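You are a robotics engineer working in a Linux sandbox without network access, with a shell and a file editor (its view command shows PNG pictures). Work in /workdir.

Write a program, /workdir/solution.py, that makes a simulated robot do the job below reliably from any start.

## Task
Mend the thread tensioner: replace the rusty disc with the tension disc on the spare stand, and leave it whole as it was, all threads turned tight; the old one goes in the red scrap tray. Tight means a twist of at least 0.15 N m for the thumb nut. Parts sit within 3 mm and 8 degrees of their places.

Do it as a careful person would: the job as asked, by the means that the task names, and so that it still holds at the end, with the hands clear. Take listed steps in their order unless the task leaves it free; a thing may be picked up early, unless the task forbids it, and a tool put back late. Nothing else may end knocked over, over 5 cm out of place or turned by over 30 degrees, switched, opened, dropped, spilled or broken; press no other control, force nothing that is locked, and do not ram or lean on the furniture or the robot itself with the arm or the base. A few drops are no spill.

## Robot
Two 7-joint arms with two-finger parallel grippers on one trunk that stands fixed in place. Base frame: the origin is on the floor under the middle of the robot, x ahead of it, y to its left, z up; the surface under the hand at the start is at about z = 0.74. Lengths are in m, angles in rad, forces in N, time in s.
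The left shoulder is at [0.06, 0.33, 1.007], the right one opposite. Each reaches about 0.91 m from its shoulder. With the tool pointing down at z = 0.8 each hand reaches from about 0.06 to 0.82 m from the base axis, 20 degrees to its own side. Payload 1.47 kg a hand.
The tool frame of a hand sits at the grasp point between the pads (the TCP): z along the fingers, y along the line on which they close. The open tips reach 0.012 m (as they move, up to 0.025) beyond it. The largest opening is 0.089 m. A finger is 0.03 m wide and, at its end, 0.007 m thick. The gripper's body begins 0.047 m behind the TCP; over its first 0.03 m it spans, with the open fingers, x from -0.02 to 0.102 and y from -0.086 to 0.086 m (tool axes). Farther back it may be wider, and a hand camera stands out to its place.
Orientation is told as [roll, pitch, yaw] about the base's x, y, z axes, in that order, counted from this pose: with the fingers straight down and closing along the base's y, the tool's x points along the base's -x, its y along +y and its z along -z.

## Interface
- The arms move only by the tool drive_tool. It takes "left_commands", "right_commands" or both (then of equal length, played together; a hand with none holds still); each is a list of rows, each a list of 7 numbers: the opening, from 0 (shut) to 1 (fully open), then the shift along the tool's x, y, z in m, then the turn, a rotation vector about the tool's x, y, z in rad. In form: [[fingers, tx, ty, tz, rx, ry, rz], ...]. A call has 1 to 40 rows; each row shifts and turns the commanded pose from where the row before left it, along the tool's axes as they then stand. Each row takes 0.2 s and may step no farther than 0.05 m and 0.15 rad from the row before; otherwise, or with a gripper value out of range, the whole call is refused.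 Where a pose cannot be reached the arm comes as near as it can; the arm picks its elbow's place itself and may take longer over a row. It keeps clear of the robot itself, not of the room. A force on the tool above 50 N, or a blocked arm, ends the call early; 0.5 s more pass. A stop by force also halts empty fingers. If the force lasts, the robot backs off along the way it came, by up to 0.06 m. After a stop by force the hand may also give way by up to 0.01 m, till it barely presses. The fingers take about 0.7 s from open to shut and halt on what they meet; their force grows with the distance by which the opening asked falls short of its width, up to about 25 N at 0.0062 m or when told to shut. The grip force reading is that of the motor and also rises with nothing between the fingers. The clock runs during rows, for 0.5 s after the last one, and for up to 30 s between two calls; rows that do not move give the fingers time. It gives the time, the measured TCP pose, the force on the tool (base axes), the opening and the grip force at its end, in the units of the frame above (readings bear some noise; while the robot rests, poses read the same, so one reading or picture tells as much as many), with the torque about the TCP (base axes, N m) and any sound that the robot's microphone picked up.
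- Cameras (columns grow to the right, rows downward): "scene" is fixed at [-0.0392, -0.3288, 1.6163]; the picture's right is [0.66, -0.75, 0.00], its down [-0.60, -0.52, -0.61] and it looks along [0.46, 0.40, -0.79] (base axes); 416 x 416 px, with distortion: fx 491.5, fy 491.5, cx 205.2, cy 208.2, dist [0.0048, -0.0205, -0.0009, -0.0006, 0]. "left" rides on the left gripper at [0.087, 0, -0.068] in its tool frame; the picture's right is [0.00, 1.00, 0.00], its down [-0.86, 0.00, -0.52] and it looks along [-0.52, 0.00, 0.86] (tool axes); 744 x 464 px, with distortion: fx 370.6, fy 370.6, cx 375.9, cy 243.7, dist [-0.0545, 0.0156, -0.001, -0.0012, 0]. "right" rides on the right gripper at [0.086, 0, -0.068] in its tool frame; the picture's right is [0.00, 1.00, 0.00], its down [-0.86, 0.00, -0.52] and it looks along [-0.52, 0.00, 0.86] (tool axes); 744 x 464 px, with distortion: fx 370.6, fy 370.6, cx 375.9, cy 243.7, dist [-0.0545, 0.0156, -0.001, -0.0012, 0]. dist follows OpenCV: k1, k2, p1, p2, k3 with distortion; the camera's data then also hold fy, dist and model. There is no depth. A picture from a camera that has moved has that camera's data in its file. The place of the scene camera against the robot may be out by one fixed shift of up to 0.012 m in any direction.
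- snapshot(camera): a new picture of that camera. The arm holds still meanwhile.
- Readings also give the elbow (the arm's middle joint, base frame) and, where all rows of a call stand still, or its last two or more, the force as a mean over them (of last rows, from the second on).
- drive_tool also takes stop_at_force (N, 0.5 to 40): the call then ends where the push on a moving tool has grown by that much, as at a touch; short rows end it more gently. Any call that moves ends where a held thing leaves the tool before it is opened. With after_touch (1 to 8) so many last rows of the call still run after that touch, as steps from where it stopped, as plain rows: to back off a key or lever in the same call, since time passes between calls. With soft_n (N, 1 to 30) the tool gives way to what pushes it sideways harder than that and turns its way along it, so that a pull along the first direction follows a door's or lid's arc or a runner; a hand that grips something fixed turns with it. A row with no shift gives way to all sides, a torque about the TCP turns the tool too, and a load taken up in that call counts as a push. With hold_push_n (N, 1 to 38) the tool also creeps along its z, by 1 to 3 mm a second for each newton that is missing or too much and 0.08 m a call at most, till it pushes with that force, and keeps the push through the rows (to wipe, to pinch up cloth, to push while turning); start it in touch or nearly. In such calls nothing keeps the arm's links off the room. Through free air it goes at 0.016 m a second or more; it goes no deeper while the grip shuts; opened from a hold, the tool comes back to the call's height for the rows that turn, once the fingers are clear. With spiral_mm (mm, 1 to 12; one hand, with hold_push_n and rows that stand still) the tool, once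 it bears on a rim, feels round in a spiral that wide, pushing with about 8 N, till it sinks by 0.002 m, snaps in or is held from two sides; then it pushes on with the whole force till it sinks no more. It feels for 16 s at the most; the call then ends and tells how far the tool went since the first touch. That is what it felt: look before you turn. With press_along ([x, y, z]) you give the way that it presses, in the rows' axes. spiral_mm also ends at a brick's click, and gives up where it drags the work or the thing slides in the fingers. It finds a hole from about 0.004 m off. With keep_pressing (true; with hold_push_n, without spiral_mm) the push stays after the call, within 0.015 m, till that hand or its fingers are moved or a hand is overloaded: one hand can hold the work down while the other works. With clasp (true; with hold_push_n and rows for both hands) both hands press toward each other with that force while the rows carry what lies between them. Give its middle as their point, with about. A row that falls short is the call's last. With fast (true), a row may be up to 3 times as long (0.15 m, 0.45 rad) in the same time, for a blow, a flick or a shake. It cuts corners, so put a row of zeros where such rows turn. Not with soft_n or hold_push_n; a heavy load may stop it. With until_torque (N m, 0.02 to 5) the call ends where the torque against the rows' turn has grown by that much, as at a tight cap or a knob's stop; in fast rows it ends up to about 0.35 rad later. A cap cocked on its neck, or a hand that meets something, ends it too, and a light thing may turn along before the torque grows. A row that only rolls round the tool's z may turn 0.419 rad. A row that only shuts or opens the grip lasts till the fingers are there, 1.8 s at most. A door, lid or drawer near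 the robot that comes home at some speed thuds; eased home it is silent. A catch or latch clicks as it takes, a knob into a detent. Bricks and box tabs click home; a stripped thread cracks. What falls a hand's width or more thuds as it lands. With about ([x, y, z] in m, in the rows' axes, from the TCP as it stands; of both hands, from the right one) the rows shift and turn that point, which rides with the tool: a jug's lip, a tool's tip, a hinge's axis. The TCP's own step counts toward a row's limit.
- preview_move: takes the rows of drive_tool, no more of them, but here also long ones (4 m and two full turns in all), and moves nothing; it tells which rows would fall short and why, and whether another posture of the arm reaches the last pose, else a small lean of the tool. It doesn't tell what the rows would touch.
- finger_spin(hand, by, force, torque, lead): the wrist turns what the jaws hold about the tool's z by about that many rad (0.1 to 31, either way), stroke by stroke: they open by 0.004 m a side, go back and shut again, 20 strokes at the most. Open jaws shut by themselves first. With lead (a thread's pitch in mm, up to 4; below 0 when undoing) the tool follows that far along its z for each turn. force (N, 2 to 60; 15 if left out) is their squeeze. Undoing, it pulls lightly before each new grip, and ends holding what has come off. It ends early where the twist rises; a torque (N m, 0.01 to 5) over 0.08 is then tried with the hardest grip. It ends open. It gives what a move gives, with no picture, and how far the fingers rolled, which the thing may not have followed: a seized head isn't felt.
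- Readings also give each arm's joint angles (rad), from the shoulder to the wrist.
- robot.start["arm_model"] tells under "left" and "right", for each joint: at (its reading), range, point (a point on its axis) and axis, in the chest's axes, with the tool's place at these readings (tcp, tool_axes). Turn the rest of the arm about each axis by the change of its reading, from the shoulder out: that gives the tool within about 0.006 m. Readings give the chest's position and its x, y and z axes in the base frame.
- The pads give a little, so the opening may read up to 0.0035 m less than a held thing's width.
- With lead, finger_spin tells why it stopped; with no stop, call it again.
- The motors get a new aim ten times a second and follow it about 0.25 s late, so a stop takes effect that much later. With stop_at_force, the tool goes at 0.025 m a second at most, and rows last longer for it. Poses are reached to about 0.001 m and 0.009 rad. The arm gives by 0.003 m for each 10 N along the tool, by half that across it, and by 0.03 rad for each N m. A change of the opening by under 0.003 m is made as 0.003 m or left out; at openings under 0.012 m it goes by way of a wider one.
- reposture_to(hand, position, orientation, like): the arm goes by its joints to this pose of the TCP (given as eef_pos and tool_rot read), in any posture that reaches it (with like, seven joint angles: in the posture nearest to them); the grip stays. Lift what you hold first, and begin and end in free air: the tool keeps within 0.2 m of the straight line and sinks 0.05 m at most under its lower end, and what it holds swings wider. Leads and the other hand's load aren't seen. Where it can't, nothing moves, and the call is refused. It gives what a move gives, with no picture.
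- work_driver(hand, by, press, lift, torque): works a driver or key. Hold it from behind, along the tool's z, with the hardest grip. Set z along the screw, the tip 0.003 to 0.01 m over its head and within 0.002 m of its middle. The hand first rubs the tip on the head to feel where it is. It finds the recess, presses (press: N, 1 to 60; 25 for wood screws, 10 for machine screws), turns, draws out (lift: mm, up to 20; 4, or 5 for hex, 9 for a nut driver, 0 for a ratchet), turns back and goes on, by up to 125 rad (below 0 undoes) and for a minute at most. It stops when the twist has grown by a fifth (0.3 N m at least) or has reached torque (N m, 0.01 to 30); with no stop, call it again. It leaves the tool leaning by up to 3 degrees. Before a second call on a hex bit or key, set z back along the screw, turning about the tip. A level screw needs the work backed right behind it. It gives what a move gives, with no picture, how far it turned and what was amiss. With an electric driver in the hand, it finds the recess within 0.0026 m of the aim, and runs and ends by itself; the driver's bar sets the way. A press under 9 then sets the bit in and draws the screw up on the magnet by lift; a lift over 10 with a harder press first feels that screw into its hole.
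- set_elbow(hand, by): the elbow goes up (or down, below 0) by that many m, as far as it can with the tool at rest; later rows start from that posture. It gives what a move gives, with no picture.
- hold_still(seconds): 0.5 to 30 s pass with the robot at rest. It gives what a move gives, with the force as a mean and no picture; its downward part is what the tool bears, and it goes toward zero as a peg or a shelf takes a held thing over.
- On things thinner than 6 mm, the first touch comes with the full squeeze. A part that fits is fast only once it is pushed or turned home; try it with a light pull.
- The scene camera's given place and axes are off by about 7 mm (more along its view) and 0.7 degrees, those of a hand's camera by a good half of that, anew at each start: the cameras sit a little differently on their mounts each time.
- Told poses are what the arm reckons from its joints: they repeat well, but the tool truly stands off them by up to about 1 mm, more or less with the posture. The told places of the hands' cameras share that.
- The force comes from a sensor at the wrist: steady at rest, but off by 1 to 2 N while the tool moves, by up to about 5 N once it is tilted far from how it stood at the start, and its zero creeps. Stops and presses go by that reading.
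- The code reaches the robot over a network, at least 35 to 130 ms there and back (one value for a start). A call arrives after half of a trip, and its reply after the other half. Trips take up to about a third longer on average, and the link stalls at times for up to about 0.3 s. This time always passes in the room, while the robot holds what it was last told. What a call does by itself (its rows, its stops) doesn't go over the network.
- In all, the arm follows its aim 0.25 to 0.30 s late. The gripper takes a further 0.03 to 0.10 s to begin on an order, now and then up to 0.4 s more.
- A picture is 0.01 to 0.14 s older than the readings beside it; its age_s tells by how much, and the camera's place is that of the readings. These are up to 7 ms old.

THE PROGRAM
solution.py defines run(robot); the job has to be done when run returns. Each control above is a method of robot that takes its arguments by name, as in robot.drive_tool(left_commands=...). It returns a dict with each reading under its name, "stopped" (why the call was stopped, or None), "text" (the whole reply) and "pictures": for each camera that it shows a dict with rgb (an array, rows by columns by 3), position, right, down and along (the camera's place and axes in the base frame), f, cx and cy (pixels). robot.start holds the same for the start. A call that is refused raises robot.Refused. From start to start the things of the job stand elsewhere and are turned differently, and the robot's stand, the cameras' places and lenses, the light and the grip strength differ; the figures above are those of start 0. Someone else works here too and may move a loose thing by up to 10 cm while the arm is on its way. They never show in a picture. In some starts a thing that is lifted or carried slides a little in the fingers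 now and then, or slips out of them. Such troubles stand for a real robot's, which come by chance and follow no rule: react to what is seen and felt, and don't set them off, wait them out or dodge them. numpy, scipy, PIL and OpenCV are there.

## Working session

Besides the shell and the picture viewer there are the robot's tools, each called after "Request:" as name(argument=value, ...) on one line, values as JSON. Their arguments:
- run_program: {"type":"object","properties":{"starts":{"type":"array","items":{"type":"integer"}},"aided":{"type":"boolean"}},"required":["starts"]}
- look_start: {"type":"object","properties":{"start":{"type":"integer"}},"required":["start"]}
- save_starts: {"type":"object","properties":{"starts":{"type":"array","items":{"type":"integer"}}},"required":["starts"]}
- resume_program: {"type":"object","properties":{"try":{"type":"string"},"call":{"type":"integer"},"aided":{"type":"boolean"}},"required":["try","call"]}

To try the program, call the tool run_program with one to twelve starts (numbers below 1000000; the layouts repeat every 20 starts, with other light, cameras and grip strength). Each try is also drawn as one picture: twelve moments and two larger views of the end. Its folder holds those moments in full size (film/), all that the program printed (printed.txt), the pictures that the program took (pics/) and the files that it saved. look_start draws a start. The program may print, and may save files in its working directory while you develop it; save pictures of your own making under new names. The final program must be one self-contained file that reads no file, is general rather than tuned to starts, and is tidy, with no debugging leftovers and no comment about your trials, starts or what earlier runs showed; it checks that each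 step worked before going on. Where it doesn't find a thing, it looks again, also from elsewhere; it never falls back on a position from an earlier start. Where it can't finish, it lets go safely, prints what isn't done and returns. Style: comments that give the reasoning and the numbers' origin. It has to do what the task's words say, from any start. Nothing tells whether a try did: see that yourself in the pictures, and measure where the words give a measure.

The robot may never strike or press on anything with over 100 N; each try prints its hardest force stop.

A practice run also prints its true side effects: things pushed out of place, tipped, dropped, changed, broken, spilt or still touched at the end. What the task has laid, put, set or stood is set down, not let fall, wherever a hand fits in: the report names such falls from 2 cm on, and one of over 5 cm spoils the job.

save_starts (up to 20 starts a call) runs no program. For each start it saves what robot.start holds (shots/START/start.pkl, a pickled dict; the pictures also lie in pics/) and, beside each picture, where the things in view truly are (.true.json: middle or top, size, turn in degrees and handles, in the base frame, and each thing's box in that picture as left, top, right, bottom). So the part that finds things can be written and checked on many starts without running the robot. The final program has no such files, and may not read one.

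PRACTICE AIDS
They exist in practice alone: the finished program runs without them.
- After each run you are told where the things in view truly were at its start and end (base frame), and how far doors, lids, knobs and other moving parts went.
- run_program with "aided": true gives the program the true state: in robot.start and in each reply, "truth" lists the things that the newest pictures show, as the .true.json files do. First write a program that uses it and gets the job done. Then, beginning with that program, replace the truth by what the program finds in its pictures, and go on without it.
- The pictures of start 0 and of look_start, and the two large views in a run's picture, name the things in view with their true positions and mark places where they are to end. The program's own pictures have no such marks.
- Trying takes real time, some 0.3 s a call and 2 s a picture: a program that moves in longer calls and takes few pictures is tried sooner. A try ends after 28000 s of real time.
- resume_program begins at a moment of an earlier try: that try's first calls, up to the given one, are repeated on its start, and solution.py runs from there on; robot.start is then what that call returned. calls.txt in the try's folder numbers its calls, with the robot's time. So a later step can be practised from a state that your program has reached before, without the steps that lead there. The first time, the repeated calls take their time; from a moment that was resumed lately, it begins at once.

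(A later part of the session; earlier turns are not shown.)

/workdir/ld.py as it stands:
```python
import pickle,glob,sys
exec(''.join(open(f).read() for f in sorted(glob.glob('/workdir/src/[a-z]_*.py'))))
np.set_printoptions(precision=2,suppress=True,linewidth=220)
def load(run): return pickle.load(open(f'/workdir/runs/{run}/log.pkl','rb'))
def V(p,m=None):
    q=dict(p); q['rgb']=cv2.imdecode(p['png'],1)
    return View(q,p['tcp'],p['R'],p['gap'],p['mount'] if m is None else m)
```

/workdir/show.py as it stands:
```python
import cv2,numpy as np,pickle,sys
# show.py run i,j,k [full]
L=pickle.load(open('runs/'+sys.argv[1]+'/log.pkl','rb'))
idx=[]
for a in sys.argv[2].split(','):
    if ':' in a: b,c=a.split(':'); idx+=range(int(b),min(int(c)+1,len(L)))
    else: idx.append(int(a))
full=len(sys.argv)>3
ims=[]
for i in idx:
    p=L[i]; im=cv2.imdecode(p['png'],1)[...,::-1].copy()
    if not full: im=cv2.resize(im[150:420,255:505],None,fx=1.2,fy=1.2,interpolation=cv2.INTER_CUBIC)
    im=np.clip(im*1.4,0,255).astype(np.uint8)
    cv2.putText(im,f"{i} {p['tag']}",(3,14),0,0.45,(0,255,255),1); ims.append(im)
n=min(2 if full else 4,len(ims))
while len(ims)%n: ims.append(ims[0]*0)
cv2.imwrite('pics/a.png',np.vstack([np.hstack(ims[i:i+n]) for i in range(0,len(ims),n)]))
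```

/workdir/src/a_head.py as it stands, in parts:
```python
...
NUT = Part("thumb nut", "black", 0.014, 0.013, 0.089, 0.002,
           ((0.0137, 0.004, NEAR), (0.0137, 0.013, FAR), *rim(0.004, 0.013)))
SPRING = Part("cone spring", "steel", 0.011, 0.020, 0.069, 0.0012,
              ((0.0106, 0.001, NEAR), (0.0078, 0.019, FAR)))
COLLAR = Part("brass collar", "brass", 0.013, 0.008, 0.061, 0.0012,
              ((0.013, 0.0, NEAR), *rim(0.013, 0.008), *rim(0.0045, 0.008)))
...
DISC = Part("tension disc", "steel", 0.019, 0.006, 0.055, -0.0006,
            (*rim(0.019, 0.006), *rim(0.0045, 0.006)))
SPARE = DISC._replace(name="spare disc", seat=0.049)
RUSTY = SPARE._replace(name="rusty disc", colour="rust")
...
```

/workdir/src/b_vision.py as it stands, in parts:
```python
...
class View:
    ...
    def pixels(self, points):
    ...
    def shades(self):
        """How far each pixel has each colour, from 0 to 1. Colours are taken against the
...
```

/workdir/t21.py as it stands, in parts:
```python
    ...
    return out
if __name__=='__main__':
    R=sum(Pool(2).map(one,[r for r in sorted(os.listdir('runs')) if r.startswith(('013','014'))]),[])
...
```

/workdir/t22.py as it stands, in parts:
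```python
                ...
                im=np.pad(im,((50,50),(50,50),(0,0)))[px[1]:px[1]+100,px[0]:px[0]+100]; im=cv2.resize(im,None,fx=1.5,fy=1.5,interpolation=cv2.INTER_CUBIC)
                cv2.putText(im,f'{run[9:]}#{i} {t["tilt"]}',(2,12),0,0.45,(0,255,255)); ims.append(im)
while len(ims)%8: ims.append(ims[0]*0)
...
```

Request:
run_program(starts=[100,101,102,103,104,105], aided=true)

```text
start 100: the program ran to its end; ended at 912 s after 440 calls; force stops 0; side effects: none; picture: runs/018_start100/film.png
truly, at the start (base frame, m): felt washer middle [0.48, 0.11, 0.786], turned -90.0 degrees; tension disc middle [0.584, -0.088, 0.764], turned -65.0 degrees; tension disc middle [0.48, 0.11, 0.798], turned -90.0 degrees; brass collar middle [0.48, 0.11, 0.805], turned -90.0 degrees; cone spring middle [0.48, 0.11, 0.819], turned -90.0 degrees; thumb nut middle [0.48, 0.11, 0.835], turned -90.0 degrees; rusty disc middle [0.48, 0.11, 0.792], turned -90.0 degrees; red scrap tray top [0.345, -0.193, 0.744], turned -85.0 degrees; scrap tray middle [0.345, -0.193, 0.755], turned -85.0 degrees; spare stand middle [0.575, -0.092, 0.754], turned -65.0 degrees; peg board middle [0.48, 0.36, 0.754], turned -90.0 degrees; leaflet middle [0.701, 0.223, 0.873], turned -99.0 degrees
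truly, at the end (base frame, m): tension disc middle [0.481, 0.111, 0.792], turned -45.0 degrees; tension disc middle [0.481, 0.11, 0.798], turned -88.0 degrees; brass collar middle [0.481, 0.11, 0.805], turned -90.0 degrees; cone spring middle [0.48, 0.11, 0.819], turned -89.0 degrees; thumb nut middle [0.48, 0.11, 0.835], turned 70.0 degrees; peg board middle [0.48, 0.36, 0.754], turned -90.0 degrees; scrap tray middle [0.345, -0.193, 0.755], turned -85.0 degrees
Done: the spare disc is fitted, the nut is tight and the rusty disc is in the tray.
END t=912 pics=86

start 101: the program ran to its end; ended at 859 s after 372 calls; force stops 0; side effects: none; picture: runs/018_start101/film.png
truly, at the start (base frame, m): tension disc middle [0.603, 0.053, 0.764], turned -104.0 degrees; tension disc middle [0.58, 0.21, 0.798], turned -90.0 degrees; brass collar middle [0.58, 0.21, 0.805], turned -90.0 degrees; cone spring middle [0.58, 0.21, 0.819], turned -90.0 degrees; thumb nut middle [0.58, 0.21, 0.835], turned -90.0 degrees; rusty disc middle [0.58, 0.21, 0.792], turned -90.0 degrees; red scrap tray top [0.515, -0.128, 0.744], turned -118.0 degrees; scrap tray middle [0.515, -0.128, 0.755], turned -118.0 degrees; spare stand middle [0.594, 0.056, 0.754], turned -104.0 degrees; peg board middle [0.58, 0.46, 0.754], turned -90.0 degrees
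truly, at the end (base frame, m): tension disc middle [0.58, 0.21, 0.792], turned -90.0 degrees; tension disc middle [0.581, 0.21, 0.798], turned -91.0 degrees; brass collar middle [0.58, 0.209, 0.805], turned -90.0 degrees; cone spring middle [0.58, 0.209, 0.819], turned -89.0 degrees; thumb nut middle [0.58, 0.21, 0.835], turned 60.0 degrees; rusty disc middle [0.515, -0.128, 0.747], turned -123.0 degrees; red scrap tray top [0.515, -0.128, 0.744], turned -118.0 degrees; peg board middle [0.58, 0.46, 0.754], turned -90.0 degrees
Done: the spare disc is fitted, the nut is tight and the rusty disc is in the tray.
END t=859 pics=70

start 102: the program ran to its end; ended at 905 s after 416 calls; force stops 0; side effects: none; picture: runs/018_start102/film.png
truly, at the start (base frame, m): tension disc middle [0.538, -0.086, 0.764], turned -59.0 degrees; tension disc middle [0.43, 0.11, 0.798], turned -90.0 degrees; brass collar middle [0.43, 0.11, 0.805], turned -90.0 degrees; cone spring middle [0.43, 0.11, 0.819], turned -90.0 degrees; thumb nut middle [0.43, 0.11, 0.835], turned -90.0 degrees; rusty disc middle [0.43, 0.11, 0.792], turned -90.0 degrees; red scrap tray top [0.353, -0.123, 0.744], turned -121.0 degrees; scrap tray middle [0.353, -0.123, 0.755], turned -121.0 degrees; spare stand middle [0.53, -0.091, 0.754], turned -59.0 degrees; peg board middle [0.43, 0.36, 0.754], turned -90.0 degrees; leaflet middle [0.721, 0.153, 0.873], turned -89.0 degrees
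truly, at the end (base frame, m): tension disc middle [0.429, 0.11, 0.792], turned -36.0 degrees; tension disc middle [0.43, 0.11, 0.798], turned -89.0 degrees; brass collar middle [0.43, 0.11, 0.805], turned -88.0 degrees; cone spring middle [0.429, 0.11, 0.819], turned -91.0 degrees; thumb nut middle [0.43, 0.11, 0.835], turned 73.0 degrees; rusty disc middle [0.353, -0.122, 0.747], turned -114.0 degrees; red scrap tray top [0.353, -0.123, 0.744], turned -121.0 degrees; peg board middle [0.43, 0.36, 0.754], turned -90.0 degrees
Done: the spare disc is fitted, the nut is tight and the rusty disc is in the tray.
END t=904 pics=86

start 103: the program ran to its end; ended at 980 s after 489 calls; force stops 0; side effects: none; picture: runs/018_start103/film.png
truly, at the start (base frame, m): tension disc middle [0.489, -0.027, 0.764], turned -97.0 degrees; tension disc middle [0.43, 0.21, 0.798], turned -90.0 degrees; brass collar middle [0.43, 0.21, 0.805], turned -90.0 degrees; cone spring middle [0.43, 0.21, 0.819], turned -90.0 degrees; thumb nut middle [0.43, 0.21, 0.835], turned -90.0 degrees; rusty disc middle [0.43, 0.21, 0.792], turned -90.0 degrees; red scrap tray top [0.289, -0.09, 0.744], turned -84.0 degrees; peg board middle [0.43, 0.46, 0.754], turned -90.0 degrees; scrap tray middle [0.289, -0.09, 0.755], turned -84.0 degrees; spare stand middle [0.48, -0.025, 0.754], turned -97.0 degrees
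truly, at the end (base frame, m): tension disc middle [0.431, 0.21, 0.792], turned -74.0 degrees; tension disc middle [0.431, 0.209, 0.798], turned -167.0 degrees; brass collar middle [0.431, 0.21, 0.805], turned -90.0 degrees; cone spring middle [0.43, 0.209, 0.819], turned -78.0 degrees; thumb nut middle [0.518, 0.38, 0.746], turned 95.0 degrees; rusty disc middle [0.29, -0.091, 0.747], turned -139.0 degrees; red scrap tray top [0.289, -0.09, 0.744], turned -84.0 degrees; peg board middle [0.429, 0.46, 0.754], turned -91.0 degrees
Trying again: it slipped out of the fingers.
Trying again: something is in the way of the tension disc.
Trying again: something is in the way of the tension disc.
Trying again: something is in the way of the tension disc.
Trying again: it slipped out of the fingers.
Trying again: the cone spring has slid in the fingers.
Trying again: the thumb nut or its peg isn't to be seen on the peg board.
Trying again: something is in the way of the thumb nut.
Trying again: something is in the way of the thumb nut.
Trying again: something is in the way of the thumb nut.
Trying again: something is in the way of the thumb nut.
Trying again: something is in the way of the thumb nut.
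Giving up: the thumb nut keeps getting away. 
END t=980 pics=117

start 104: the program ran to its end; ended at 910 s after 407 calls; force stops 0; side effects: none; picture: runs/018_start104/film.png
truly, at the start (base frame, m): tension disc middle [0.451, 0.016, 0.764], turned -90.0 degrees; tension disc middle [0.48, 0.16, 0.798], turned -90.0 degrees; brass collar middle [0.48, 0.16, 0.805], turned -90.0 degrees; cone spring middle [0.48, 0.16, 0.819], turned -90.0 degrees; thumb nut middle [0.48, 0.16, 0.835], turned -90.0 degrees; rusty disc middle [0.48, 0.16, 0.792], turned -90.0 degrees; red scrap tray top [0.366, -0.149, 0.744], turned -97.0 degrees; scrap tray middle [0.366, -0.149, 0.755], turned -97.0 degrees; peg board middle [0.48, 0.41, 0.754], turned -90.0 degrees; spare stand middle [0.441, 0.016, 0.754], turned -90.0 degrees; leaflet middle [0.731, 0.219, 0.873], turned -89.0 degrees
truly, at the end (base frame, m): tension disc middle [0.481, 0.16, 0.792], turned -74.0 degrees; tension disc middle [0.481, 0.159, 0.798], turned -91.0 degrees; brass collar middle [0.48, 0.16, 0.805], turned -90.0 degrees; cone spring middle [0.481, 0.16, 0.819], turned -82.0 degrees; thumb nut middle [0.48, 0.16, 0.835], turned 71.0 degrees; rusty disc middle [0.367, -0.15, 0.747], turned -125.0 degrees; red scrap tray top [0.366, -0.149, 0.744], turned -97.0 degrees; peg board middle [0.48, 0.41, 0.754], turned -90.0 degrees
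Trying again: the cone spring has slid in the fingers.
Done: the spare disc is fitted, the nut is tight and the rusty disc is in the tray.
END t=910 pics=77

start 105: the program ran to its end; ended at 979 s after 446 calls; force stops 0; side effects: none; picture: runs/018_start105/film.png
truly, at the start (base frame, m): tension disc middle [0.491, -0.028, 0.764], turned -91.0 degrees; tension disc middle [0.43, 0.16, 0.798], turned -90.0 degrees; brass collar middle [0.43, 0.16, 0.805], turned -90.0 degrees; cone spring middle [0.43, 0.16, 0.819], turned -90.0 degrees; thumb nut middle [0.43, 0.16, 0.835], turned -90.0 degrees; rusty disc middle [0.43, 0.16, 0.792], turned -90.0 degrees; red scrap tray top [0.365, -0.176, 0.744], turned -86.0 degrees; scrap tray middle [0.365, -0.176, 0.755], turned -86.0 degrees; spare stand middle [0.481, -0.027, 0.754], turned -91.0 degrees; peg board middle [0.43, 0.41, 0.754], turned -90.0 degrees
truly, at the end (base frame, m): tension disc middle [0.43, 0.16, 0.792], turned -77.0 degrees; tension disc middle [0.431, 0.16, 0.798], turned -89.0 degrees; brass collar middle [0.43, 0.159, 0.805], turned -84.0 degrees; cone spring middle [0.43, 0.159, 0.819], turned 79.0 degrees; thumb nut middle [0.43, 0.16, 0.835], turned 74.0 degrees; peg board middle [0.43, 0.41, 0.754], turned -90.0 degrees
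Trying again: the cone spring has slid in the fingers.
Trying again: it slipped out of the fingers.
Trying again: the cone spring has slid in the fingers.
Trying again: the cone spring has slid in the fingers.
Done: the spare disc is fitted, the nut is tight and the rusty disc is in the tray.
END t=979 pics=85
```

```bash
cd /workdir && cat runs/018_start103/dbg.txt | cut -c1-260 | tail -150
```

```text
    !! take tension disc  Lost something is in the way of the tension disc
  !! retrieve tension disc  Lost something is in the way of the tension disc
Trying again: something is in the way of the tension disc.
retrieve tension disc  t=447
  find_stray tension disc  ('#47', array([521.6, 423.9, 755.4]), [0.527, 0.426, 0.743])
  size_up tension disc  (array([521.6, 423.9, 740.4]), array([527.4, 426.9, 740.4]), np.float64(0.77), {'name': 'tension disc', 'centre': [0.527, 0.426, 0.743], 'size': [0.038, 0.038, 0.006], 'yaw': -52.0, 'tilt': 0, 'foot_top_z': [0.74, 0.746]})
  roomiest_twist tension disc  2.8999999999999995
      lower True [-0.3  0.2  5.1] [ 0.1 -0.5 -0.1]
    !! take tension disc  Lost something is in the way of the tension disc
  !! retrieve tension disc  Lost something is in the way of the tension disc
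Trying again: something is in the way of the tension disc.
retrieve tension disc  t=479
  find_stray tension disc  ('#51', array([522.7, 423.4, 755.4]), [0.527, 0.426, 0.743])
  size_up tension disc  (array([522.7, 423.4, 740.4]), array([527. , 426.8, 740.4]), np.float64(0.77), {'name': 'tension disc', 'centre': [0.527, 0.426, 0.743], 'size': [0.038, 0.038, 0.006], 'yaw': -52.0, 'tilt': 0, 'foot_top_z': [0.74, 0.746]})
  roomiest_twist tension disc  2.8999999999999995
    !! take tension disc  Lost it slipped out of the fingers
  !! retrieve tension disc  Lost it slipped out of the fingers
Trying again: it slipped out of the fingers.
retrieve tension disc  t=516
  find_stray tension disc  ('#55', array([556.7, 410.8, 755.4]), [0.563, 0.415, 0.743])
  size_up tension disc  (array([556.7, 410.8, 740.4]), array([562.8, 415.5, 740.4]), np.float64(0.78), {'name': 'tension disc', 'centre': [0.563, 0.415, 0.743], 'size': [0.038, 0.038, 0.006], 'yaw': -54.0, 'tilt': 0, 'foot_top_z': [0.74, 0.746]})
  roomiest_twist tension disc  2.3999999999999995
        #58 check_grasp outline [ 0.1 -0.2] 0.71 ('true-seen', array([0.6, 0.2, 0.5]), 'tilt', 0)
    check_grasp tension disc  (array([-0. , -0. , 24.7]), 0.0377)
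put_on_board tension disc  t=552
      #59 pin [-1.2  0.1] 0.89
      #60 pin [-0.1 -0.1] 0.76
        #61 check_grasp outline [-0.   0.3] 0.49 ('true-seen', array([ 0.5, -0.6,  0.4]), 'tilt', 0)
    check_grasp tension disc  (array([-0. , -0. , 24.7]), 0.0377)
      lower False [ 0.2  0.1 -0.8] [ 0.  -0.4 -0.2]
      lower True [0.3 0.5 3.8] [-0.2 -0.5  0.7]
      #62 let_go outline [0.1 0.1] 0.83 ('true-seen', array([ 0.1, -0.5,  0.4]), 'tilt', 0)
take_from_post rusty disc  t=574
        #63 check_grasp outline [0.2 0.2] 0.58 ('true-seen', array([ 0.5,  0.1, -0. ]), 'tilt', 0)
    check_grasp rusty disc  (array([-0.1, -0. , 23.6]), 0.0379)
put_in_tray rusty disc  t=591
      #65 check_grasp outline [0.9 0.6] 0.67 ('true-seen', array([-0.5, -0.6,  0.6]), 'tilt', 0)
  check_grasp rusty disc  (array([ 0.8, -0. , 23.6]), 0.0377)
      lower True [ 0.3 -0.2  8.4] [ 0.1 -0.4  0.7]
  touch_down rusty disc  1.3005307333322502
      #66 let_go outline [-0.8  0.4] 0.69 ('true-seen', array([ 0.2, -0.8,  0.4]), 'tilt', 0)
take_from_stand spare disc  t=610
      #68 visit outline [ 0.6 -2.2] 0.85 ('true-seen', array([ 0.3, -0.1,  0.4]), 'tilt', 0)
      #69 visit outline [-0.3  0.6] 0.84 ('true-seen', array([ 0.6, -0.8,  0.4]), 'tilt', 0)
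        #70 check_grasp outline [0.1 0.2] 0.55 ('true-seen', array([-0.1, -0.4,  0.7]), 'tilt', 0)
    check_grasp spare disc  (array([ 0.5, -0. , 23.8]), 0.0372)
put_on_post spare disc  t=632
        #71 check_grasp outline [0.5 0.1] 0.51 ('true-seen', array([-0.3, -0.5,  0.8]), 'tilt', 1)
    check_grasp spare disc  (array([ 1. , -0. , 23.8]), 0.0372)
      lower False [-0.   0.3 -0. ] [ 0.3 -0.2 -0.4]
      lower True [0.6 0.4 3.8] [0.2 0.1 0.5]
      #72 let_go outline [-0.6  0.1] 0.45 ('true-seen', array([-0.1, -0.2,  0.4]), 'tilt', 0)
take_from_board tension disc  t=648
      #73 visit outline [-0.8  0.3] 0.82 ('true-seen', array([ 0.4, -0.5,  0.4]), 'tilt', 0)
      #74 visit outline [0.3 0.3] 0.76 ('true-seen', array([ 0.2, -0.8,  0.4]), 'tilt', 0)
        #75 check_grasp outline [-0.2  0.1] 0.58 ('true-seen', array([ 0.6, -0.7,  0.2]), 'tilt', 0)
    check_grasp tension disc  (array([-0. ,  0. , 24.3]), 0.0372)
put_on_post tension disc  t=670
        #76 check_grasp outline [0.1 0.6] 0.54 ('true-seen', array([ 0.4, -0.5,  0.4]), 'tilt', 0)
    check_grasp tension disc  (array([ 0. ,  0. , 24.3]), 0.0372)
      lower False [-0.  -0.2 -0.4] [ 0.4 -0.3 -0.3]
      lower True [ 0.6 -0.2  3.8] [0.2 0.  0.2]
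      #77 let_go outline [-0.5 -0.3] 0.45 ('true-seen', array([-0.3,  0.1,  0.4]), 'tilt', 0)
take_from_board brass collar  t=687
      #78 visit outline [ 0.7 -0.9] 0.80 ('true-seen', array([ 1.3, -0.4,  0.4]), 'tilt', 0)
      #79 visit outline [ 0.3 -0.2] 0.70 ('true-seen', array([ 1. , -0.2,  0.4]), 'tilt', 0)
        #80 check_grasp outline [-0.4  0.2] 0.51 ('true-seen', array([ 1.1, -0.5, -0. ]), 'tilt', 0)
    check_grasp brass collar  (array([ 0.5, -0. , 26.3]), 0.0259)
put_on_post brass collar  t=709
        #81 check_grasp outline [0.5 0.1] 0.57 ('true-seen', array([ 0.7, -0.1,  0.7]), 'tilt', 0)
    check_grasp brass collar  (array([ 1. , -0. , 26.3]), 0.0259)
      lower False [ 0.1  0.  -0.1] [ 0.1 -0.5 -0.2]
      lower True [ 0.7 -0.1  3.7] [ 0.  -0.1  0.7]
      #82 let_go outline [-0.1 -0.2] 0.36 ('true-seen', array([-0.7,  0.1,  0.4]), 'tilt', 0)
take_from_board cone spring  t=726
      #83 visit outline [0.4 0.4] 0.80 ('true-seen', array([0.5, 0.1, 0.4]), 'tilt', 0)
      #84 visit outline [ 0.1 -0. ] 0.80 ('true-seen', array([0.5, 0.1, 0.4]), 'tilt', 0)
        #85 check_grasp outline [-0.7  0.2] 0.64 ('true-seen', array([ 1.2, -0.2,  0.3]), 'tilt', 0)
    check_grasp cone spring  (array([-0.3,  0. , 26.5]), 0.0204)
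put_on_post cone spring  t=749
        #86 check_grasp outline [4.9 0. ] 0.42 ('true-seen', array([-3.2,  0.3,  4.2]), 'tilt', 0)
      !! check_grasp cone spring  Lost the cone spring has slid in the fingers
    !! slip_over cone spring  Lost the cone spring has slid in the fingers
  !! put_on_post cone spring  Lost the cone spring has slid in the fingers
Trying again: the cone spring has slid in the fingers.
retrieve cone spring  t=752
  lay_aside cone spring  t=754
        lower True [ 0.3  0.2 11.8] [ 0.3 -0.4 -0.1]
    touch_down cone spring  4.902203628741386
  size_up cone spring  (array([320.3, 209.7, 740.4]), array([319.2, 209.8, 740.4]), np.float64(0.68), {'name': 'cone spring', 'centre': [0.319, 0.209, 0.75], 'size': [0.022, 0.022, 0.02], 'yaw': -85.0, 'tilt': 0, 'foot_top_z': [0.74, 0.76]})
  roomiest_twist cone spring  0.8999999999999999
        #89 check_grasp outline [-0.3  0.7] 0.49 ('true-seen', array([ 1.4, -0.9,  0.5]), 'tilt', 0)
    check_grasp cone spring  (array([-0.2,  0. , 25.7]), 0.0197)
put_on_post cone spring  t=797
        #90 check_grasp outline [-0.3  0.3] 0.68 ('true-seen', array([1.2, 0. , 0.5]), 'tilt', 0)
    check_grasp cone spring  (array([-0.5,  0. , 25.7]), 0.0197)
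      lower False [ 0.2  0.1 -0.3] [ 0.6  0.  -0.3]
      lower True [0.3 0.4 3.9] [ 0.3 -0.2 -0.1]
      #91 let_go outline [-0.2  0.1] 0.53 ('true-seen', array([ 0.8, -0.5,  0.4]), 'tilt', 0)
take_from_board thumb nut  t=812
      #92 visit outline [2.6 0.3] 0.24 ('true-seen', array([-20.3, -47.9,  21.8]), 'tilt', 180)
    survey peg board (array([430.3, 460. , 740.4]), -1)
      #94 visit outline [ 4.  -0.4] 0.25 ('true-seen', array([-20.3, -46.4,  21.5]), 'tilt', 180)
    survey peg board (array([429.9, 460.4, 740.4]), -1)
      #96 visit outline [ 4.1 -0.3] 0.27 ('true-seen', array([-20.4, -47.3,  21.8]), 'tilt', 180)
    !! visit peg board thumb nut Lost the thumb nut or its peg isn't to be seen on the peg board
  !! take_from_board thumb nut  Lost the thumb nut or its peg isn't to be seen on the peg board
Trying again: the thumb nut or its peg isn't to be seen on the peg board.
retrieve thumb nut  t=822
  find_stray thumb nut  ('#98', array([510.9, 378.1, 762.4]), [0.518, 0.38, 0.746])
  size_up thumb nut  (array([510.9, 378.1, 740.4]), array([517.7, 379.9, 740.4]), np.float64(0.55), {'name': 'thumb nut', 'centre': [0.518, 0.38, 0.746], 'size': [0.028, 0.028, 0.013], 'yaw': 95.0, 'tilt': 180, 'foot_top_z': [0.74, 0.753]})
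  roomiest_twist thumb nut  1.4
      lower True [0.2 0.1 5.5] [ 0.3 -0.2  0. ]
    !! take thumb nut  Lost something is in the way of the thumb nut
  !! retrieve thumb nut  Lost something is in the way of the thumb nut
Trying again: something is in the way of the thumb nut.
retrieve thumb nut  t=850
  find_stray thumb nut  ('#102', array([510.4, 377.5, 762.4]), [0.518, 0.38, 0.746])
  size_up thumb nut  (array([510.4, 377.5, 740.4]), array([517.7, 379.6, 740.4]), np.float64(0.56), {'name': 'thumb nut', 'centre': [0.518, 0.38, 0.746], 'size': [0.028, 0.028, 0.013], 'yaw': 95.0, 'tilt': 180, 'foot_top_z': [0.74, 0.753]})
  roomiest_twist thumb nut  1.4
      lower True [0.5 0.1 5.6] [ 0.1 -0.2  2.8]
    !! take thumb nut  Lost something is in the way of the thumb nut
  !! retrieve thumb nut  Lost something is in the way of the thumb nut
Trying again: something is in the way of the thumb nut.
retrieve thumb nut  t=880
  find_stray thumb nut  ('#106', array([509.2, 378.4, 762.4]), [0.518, 0.38, 0.746])
  size_up thumb nut  (array([509.2, 378.4, 740.4]), array([517.7, 379.9, 740.4]), np.float64(0.57), {'name': 'thumb nut', 'centre': [0.518, 0.38, 0.746], 'size': [0.028, 0.028, 0.013], 'yaw': 95.0, 'tilt': 180, 'foot_top_z': [0.74, 0.753]})
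  roomiest_twist thumb nut  1.4
      lower True [0.4 0.  5.3] [ 0.4 -0.2  1.2]
    !! take thumb nut  Lost something is in the way of the thumb nut
  !! retrieve thumb nut  Lost something is in the way of the thumb nut
Trying again: something is in the way of the thumb nut.
retrieve thumb nut  t=912
  find_stray thumb nut  ('#110', array([511.1, 377.3, 762.4]), [0.518, 0.38, 0.746])
  size_up thumb nut  (array([511.1, 377.3, 740.4]), array([517.8, 379.7, 740.4]), np.float64(0.53), {'name': 'thumb nut', 'centre': [0.518, 0.38, 0.746], 'size': [0.028, 0.028, 0.013], 'yaw': 95.0, 'tilt': 180, 'foot_top_z': [0.74, 0.753]})
  roomiest_twist thumb nut  1.4
      lower True [0.9 0.  5.4] [0.7 0.  0.2]
    !! take thumb nut  Lost something is in the way of the thumb nut
  !! retrieve thumb nut  Lost something is in the way of the thumb nut
Trying again: something is in the way of the thumb nut.
retrieve thumb nut  t=942
  find_stray thumb nut  ('#114', array([510.2, 378.6, 762.4]), [0.518, 0.38, 0.746])
  size_up thumb nut  (array([510.2, 378.6, 740.4]), array([517.5, 379.6, 740.4]), np.float64(0.54), {'name': 'thumb nut', 'centre': [0.518, 0.38, 0.746], 'size': [0.028, 0.028, 0.013], 'yaw': 95.0, 'tilt': 180, 'foot_top_z': [0.74, 0.753]})
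  roomiest_twist thumb nut  1.4
      lower True [ 0.2 -0.2  5.6] [0.4 0.  0.8]
    !! take thumb nut  Lost something is in the way of the thumb nut
  !! retrieve thumb nut  Lost something is in the way of the thumb nut
Trying again: something is in the way of the thumb nut.
Giving up: the thumb nut keeps getting away. Not done: refit the thumb nut.
END t=980 pics=117
```

```bash
cd /workdir && grep -h "is_tight" runs/018_start10*/dbg.txt | cut -c1-200; grep -h HEARD runs/018_start10*/dbg.txt
```

```text
  is_tight thumb nut  (np.False_, [1, 2, 0, 1, 1, 1, 0, 2, 1, 1, 2, 2, -1, 0, 0, 1, 1, 1, 1, -1, 0, 0], None)
  is_tight thumb nut  (np.False_, [-1, 2, 2, 1, 2, 2, 2, 1, 1, 1, 1, 2, 2, 2, 2, 2, 2, 2, 1, 1, 1, -1], None)
  is_tight thumb nut  (np.True_, [-7, 13, 22, 24, 28, 0], None)
  is_tight thumb nut  (np.False_, [0, 2, 3, 1, 2, 3, 3, 2, 2, 2, 2, 2, 1, 2, 2, 3, 3, 2, 3, 3, 2, 1], None)
  is_tight thumb nut  (np.False_, [-1, 2, 1, -1, 3, 2, 1, 2, 3, 3, 2, 2, 3, 0, 1, 0, -1, 3, 0, 0, 3, 1], None)
  is_tight thumb nut  (np.True_, [1, 16, 25, 21, 22, 1], None)
  is_tight thumb nut  (np.False_, [-1, 1, -1, 1, 0, 1, 0, 1, 1, 1, 1, 1, 1, -2, 0, -1, 1, -1, 1, -2, -1, -2], None)
  is_tight thumb nut  (np.False_, [-3, 1, 1, 0, 2, 1, 1, 2, 1, 1, 2, 2, 1, 1, 2, 2, 1, 1, 1, 1, 0, -2], None)
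  is_tight thumb nut  (np.True_, [0, 13, 14, 27, 25, 24, -1], None)
  is_tight thumb nut  (np.False_, [0, 3, 2, 3, 3, 3, 2, 3, 2, 3, 2, 2, 3, 2, 3, 3, 2, 3, 3, 3, 3, 0], None)
  is_tight thumb nut  (np.False_, [3, 3, 3, 2, 3, 3, 3, 4, 1, 3, 3, 3, 1, 3, 3, 3, 2, 2, 3, 3, 3, 1], None)
  is_tight thumb nut  (np.True_, [7, 22, 20, 31, 30, 0], None)
  is_tight thumb nut  (np.False_, [-3, 0, 1, 0, 0, 0, 0, 1, 0, 0, 0, 0, -1, 0, 0, 0, 0, 0, 0, 0, 0, -2], None)
  is_tight thumb nut  (np.False_, [-1, 1, 1, 0, 1, 1, 0, 1, 1, 1, 2, 1, 2, 2, 1, 1, 1, 0, 2, 1, 1, -1], None)
  is_tight thumb nut  (np.True_, [-1, 23, 25, 17, 25, -1], None)
      HEARD ['heard: thud'] 588.7
```

```bash
cd /workdir && cat runs/018_start103/dbg.txt | cut -c1-260 | head -90
```

```text
      lower True [ 0.6  0.1 12.4] [ 0.  -0.5  0.4]
  feel_post  [ 0.6 -0.   0.4]
calibrate  ('left', array([ 4.8,  4.3,  4. , -3.3,  2.6,  5.9]), array([430.3, 209.7, 740.4]))
survey peg board (array([432. , 461.6, 740.4]), -1)
survey spare stand (array([489.5, -24.6, 740.4]), 0)
survey scrap tray (array([286.8, -82.6, 740.4]), 6)
take_from_post thumb nut  t=88
  spin  (array([430.4, 209.8, 860.5]), 0.042, -17.453, '')
  spin  (array([429.8, 210.1, 864.6]), 0.042, -15.708, '')
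  spin  (array([429.8, 210. , 871.5]), 0.0281, -6.458, 'it has come off its thread and is still held')
    #21 take_from_post outline [ 1.1 -0.1] 0.67 ('true-seen', array([-0.7,  0.1,  0.9]), 'tilt', 0)
      #22 check_grasp outline [-0.9 -0.6] 0.69 ('true-seen', array([ 1.6,  0.3, -0.4]), 'tilt', 0)
  check_grasp thumb nut  (array([-1.6,  0. , 30.4]), 0.0281)
put_on_board thumb nut  t=283
      #23 pin [-1.1 -1.1] 0.89
      #24 pin [0.1 0.1] 0.84
        #25 check_grasp outline [-0.5 -0.1] 0.57 ('true-seen', array([ 2.1, -0.4, -1.2]), 'tilt', 0)
    check_grasp thumb nut  (array([-2.1,  0. , 30.4]), 0.0281)
      lower False [-0.8 -0.5 -0.9] [ 0.  -0.6  0. ]
      lower True [ 0.2 -0.7  2.9] [-0.1 -0.5  0.5]
      #26 let_go outline [1.3 0.2] 0.54 ('true-seen', array([ 1.1, -0.4, -0.1]), 'tilt', 0)
take_from_post cone spring  t=309
        #27 check_grasp outline [-0.8  0.7] 0.68 ('true-seen', array([ 0.9, -0.2,  0.3]), 'tilt', 0)
    check_grasp cone spring  (array([-0.8, -0. , 26. ]), 0.0204)
put_on_board cone spring  t=322
      #28 pin [-1.  -0.7] 0.86
      #29 pin [-0.6  0.1] 0.83
        #30 check_grasp outline [-0.5  0.4] 0.57 ('true-seen', array([1.2, 0. , 0.2]), 'tilt', 0)
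    check_grasp cone spring  (array([-1.4, -0. , 26. ]), 0.0204)
      lower False [-0.1 -0.2 -0.3] [ 0.1 -0.8  0.3]
      lower True [ 0.2 -0.1  3.9] [ 0.  -0.7  0. ]
      #31 let_go outline [0.8 0.6] 0.81 ('true-seen', array([ 0.3, -0.7,  0.4]), 'tilt', 0)
take_from_post brass collar  t=339
        #32 check_grasp outline [-0.1  0.4] 0.56 ('true-seen', array([-0. ,  0. ,  0.7]), 'tilt', 0)
    check_grasp brass collar  (array([-0.2, -0. , 26.2]), 0.0259)
put_on_board brass collar  t=351
      #33 pin [0.4 0.3] 0.86
      #34 pin [ 0.4 -0.1] 0.83
        #35 check_grasp outline [-0.3  0.3] 0.54 ('true-seen', array([ 0.1, -0.4,  0.9]), 'tilt', 0)
    check_grasp brass collar  (array([-0.5, -0. , 26.2]), 0.0259)
      lower False [-0.3  0.3 -0.1] [ 0.2 -0.6 -0.4]
      lower True [-0.  -0.4  4.2] [ 0.2 -0.6  0.1]
      #36 let_go outline [-0.1  0.2] 0.80 ('true-seen', array([ 0.5, -0.3,  0.4]), 'tilt', 0)
take_from_post tension disc  t=371
        #37 check_grasp outline [0.6 0.2] 0.53 ('true-seen', array([-0.1, -0.6,  0.8]), 'tilt', 0)
    check_grasp tension disc  (array([ 0.7, -0. , 24.4]), 0.0379)
put_on_board tension disc  t=383
    !! visit peg board Lost it slipped out of the fingers
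  !! put_on_board tension disc  Lost it slipped out of the fingers
Trying again: it slipped out of the fingers.
retrieve tension disc  t=385
  find_stray tension disc  ('#39', array([521.2, 421.7, 755.4]), [0.527, 0.426, 0.743])
  size_up tension disc  (array([521.2, 421.7, 740.4]), array([527.3, 426.5, 740.4]), np.float64(0.79), {'name': 'tension disc', 'centre': [0.527, 0.426, 0.743], 'size': [0.038, 0.038, 0.006], 'yaw': -52.0, 'tilt': 0, 'foot_top_z': [0.74, 0.746]})
  roomiest_twist tension disc  2.8999999999999995
      lower True [ 0.7  1.1 12.8] [ 1.1 -0.2  0.5]
    !! take tension disc  Lost something is in the way of the tension disc
  !! retrieve tension disc  Lost something is in the way of the tension disc
Trying again: something is in the way of the tension disc.
retrieve tension disc  t=414
  find_stray tension disc  ('#43', array([523. , 423.2, 755.4]), [0.527, 0.426, 0.743])
  size_up tension disc  (array([523. , 423.2, 740.4]), array([527.1, 426.6, 740.4]), np.float64(0.77), {'name': 'tension disc', 'centre': [0.527, 0.426, 0.743], 'size': [0.038, 0.038, 0.006], 'yaw': -52.0, 'tilt': 0, 'foot_top_z': [0.74, 0.746]})
  roomiest_twist tension disc  2.8999999999999995
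      lower True [ 0.3  0.4 11.1] [ 0.1 -0.4 -0.1]
    !! take tension disc  Lost something is in the way of the tension disc
  !! retrieve tension disc  Lost something is in the way of the tension disc
Trying again: something is in the way of the tension disc.
retrieve tension disc  t=447
  find_stray tension disc  ('#47', array([521.6, 423.9, 755.4]), [0.527, 0.426, 0.743])
  size_up tension disc  (array([521.6, 423.9, 740.4]), array([527.4, 426.9, 740.4]), np.float64(0.77), {'name': 'tension disc', 'centre': [0.527, 0.426, 0.743], 'size': [0.038, 0.038, 0.006], 'yaw': -52.0, 'tilt': 0, 'foot_top_z': [0.74, 0.746]})
  roomiest_twist tension disc  2.8999999999999995
      lower True [-0.3  0.2  5.1] [ 0.1 -0.5 -0.1]
    !! take tension disc  Lost something is in the way of the tension disc
  !! retrieve tension disc  Lost something is in the way of the tension disc
Trying again: something is in the way of the tension disc.
retrieve tension disc  t=479
  find_stray tension disc  ('#51', array([522.7, 423.4, 755.4]), [0.527, 0.426, 0.743])
  size_up tension disc  (array([522.7, 423.4, 740.4]), array([527. , 426.8, 740.4]), np.float64(0.77), {'name': 'tension disc', 'centre': [0.527, 0.426, 0.743], 'size': [0.038, 0.038, 0.006], 'yaw': -52.0, 'tilt': 0, 'foot_top_z': [0.74, 0.746]})
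  roomiest_twist tension disc  2.8999999999999995
    !! take tension disc  Lost it slipped out of the fingers
  !! retrieve tension disc  Lost it slipped out of the fingers
Trying again: it slipped out of the fingers.
retrieve tension disc  t=516
  find_stray tension disc  ('#55', array([556.7, 410.8, 755.4]), [0.563, 0.415, 0.743])
  size_up tension disc  (array([556.7, 410.8, 740.4]), array([562.8, 415.5, 740.4]), np.float64(0.78), {'name': 'tension disc', 'centre': [0.563, 0.415, 0.743], 'size': [0.038, 0.038, 0.006], 'yaw': -54.0, 'tilt': 0, 'foot_top_z': [0.74, 0.746]})
  roomiest_twist tension disc  2.3999999999999995
        #58 check_grasp outline [ 0.1 -0.2] 0.71 ('true-seen', array([0.6, 0.2, 0.5]), 'tilt', 0)
    check_grasp tension disc  (array([-0. , -0. , 24.7]), 0.0377)
put_on_board tension disc  t=552
      #59 pin [-1.2  0.1] 0.89
      #60 pin [-0.1 -0.1] 0.76
```

```bash
cd /workdir && python3 show.py 018_start103 26,40,41,57,99,100,92,88
```

```text
(no output)
```

View /workdir/pics/a.png

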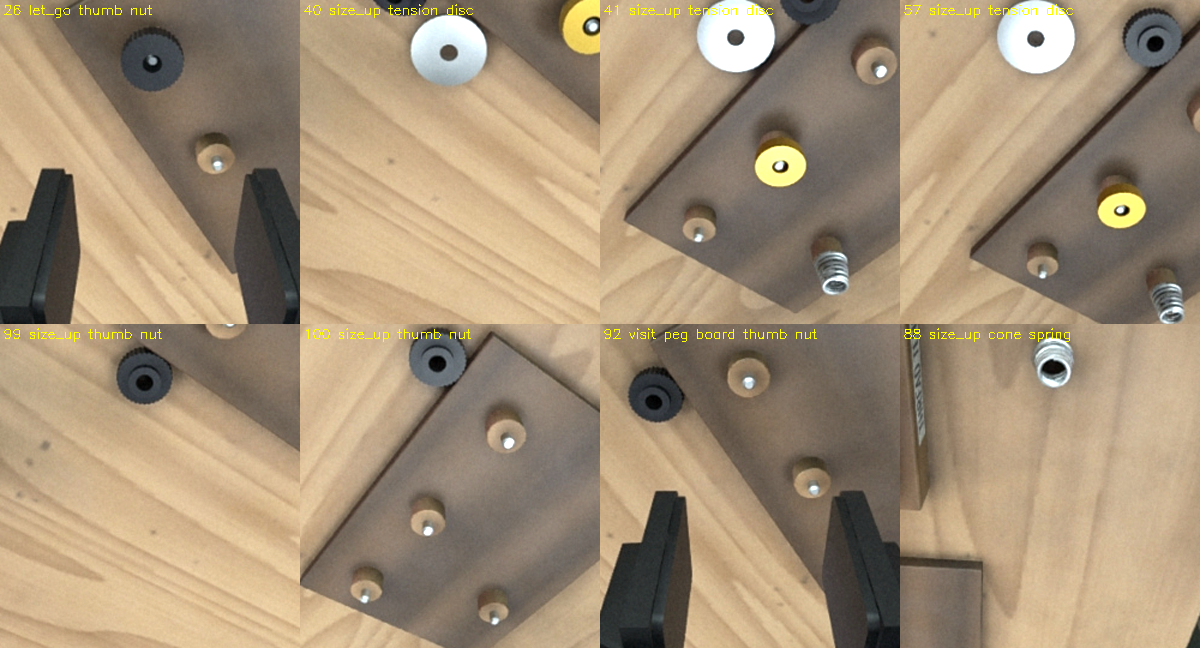

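```bash
cd /workdir && cp -r src src_v3 && cat > t23.py <<'E'
from ld import *
P={p.name:p for p in (NUT,SPRING,COLLAR,DISC,SPARE,RUSTY)}
def cases(runs):
    for run in runs:
        L=load(run); last=None
        for i,p in enumerate(L):
            if p['tag'].startswith('size_up') and (i+1==len(L) or not L[i+1]['tag'].startswith('size_up')):
                part=[q for n,q in P.items() if n in p['tag']][0]
                t=[t for t in p['truth'] if t['name']==part.name.replace('spare','tension')]
                if not t: continue
                t=min(t,key=lambda t:np.linalg.norm((np.array(t['centre'])-p['tcp'])[:2]))
                if (last is not None and np.linalg.norm(np.subtract(t['centre'],last[0]))<0.006 and t['tilt']==last[1]): continue
                last=t['centre'],t['tilt']; k=i
                while L[k-1]['tag'].startswith('size_up'): k-=1
                yield run,i,part,t,[V(q) for q in L[k:i+1]]
def crop(v,c,im,h=36,z=2):
    px=v.pixels(np.array(c)).astype(int)
    im=np.pad(im,((h,h),(h,h),(0,0)))[px[1]:px[1]+2*h,px[0]:px[0]+2*h]
    return cv2.resize(np.clip(im,0,255).astype(np.uint8),None,fx=z,fy=z,interpolation=cv2.INTER_CUBIC)
def sheet(ims,n=8):
    while len(ims)%n: ims.append(ims[0]*0)
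    cv2.imwrite('pics/a.png',np.vstack([np.hstack(ims[i:i+n]) for i in range(0,len(ims),n)]))
if __name__=='__main__':
    ims=[]
    for run,i,part,t,vs in cases(sys.argv[1:]):
        if t['tilt']<5: continue
        v=vs[0]
        a=crop(v,t['centre'],v.picture['rgb'][...,::-1]*1.2); cv2.putText(a,f'{run[9:]}#{i} {t["tilt"]}',(2,12),0,0.45,(0,255,255)); ims.append(a)
        ims.append(crop(v,t['centre'],np.dstack([v.shades['grey'],v.shades[part.colour],v.shades['dark']*0])*255))
    sheet(ims)
E
python3 t23.py 017_start0 017_start10 017_start16 017_start18 017_start5 017_start8 018_start103
```

```text
(no output)
```

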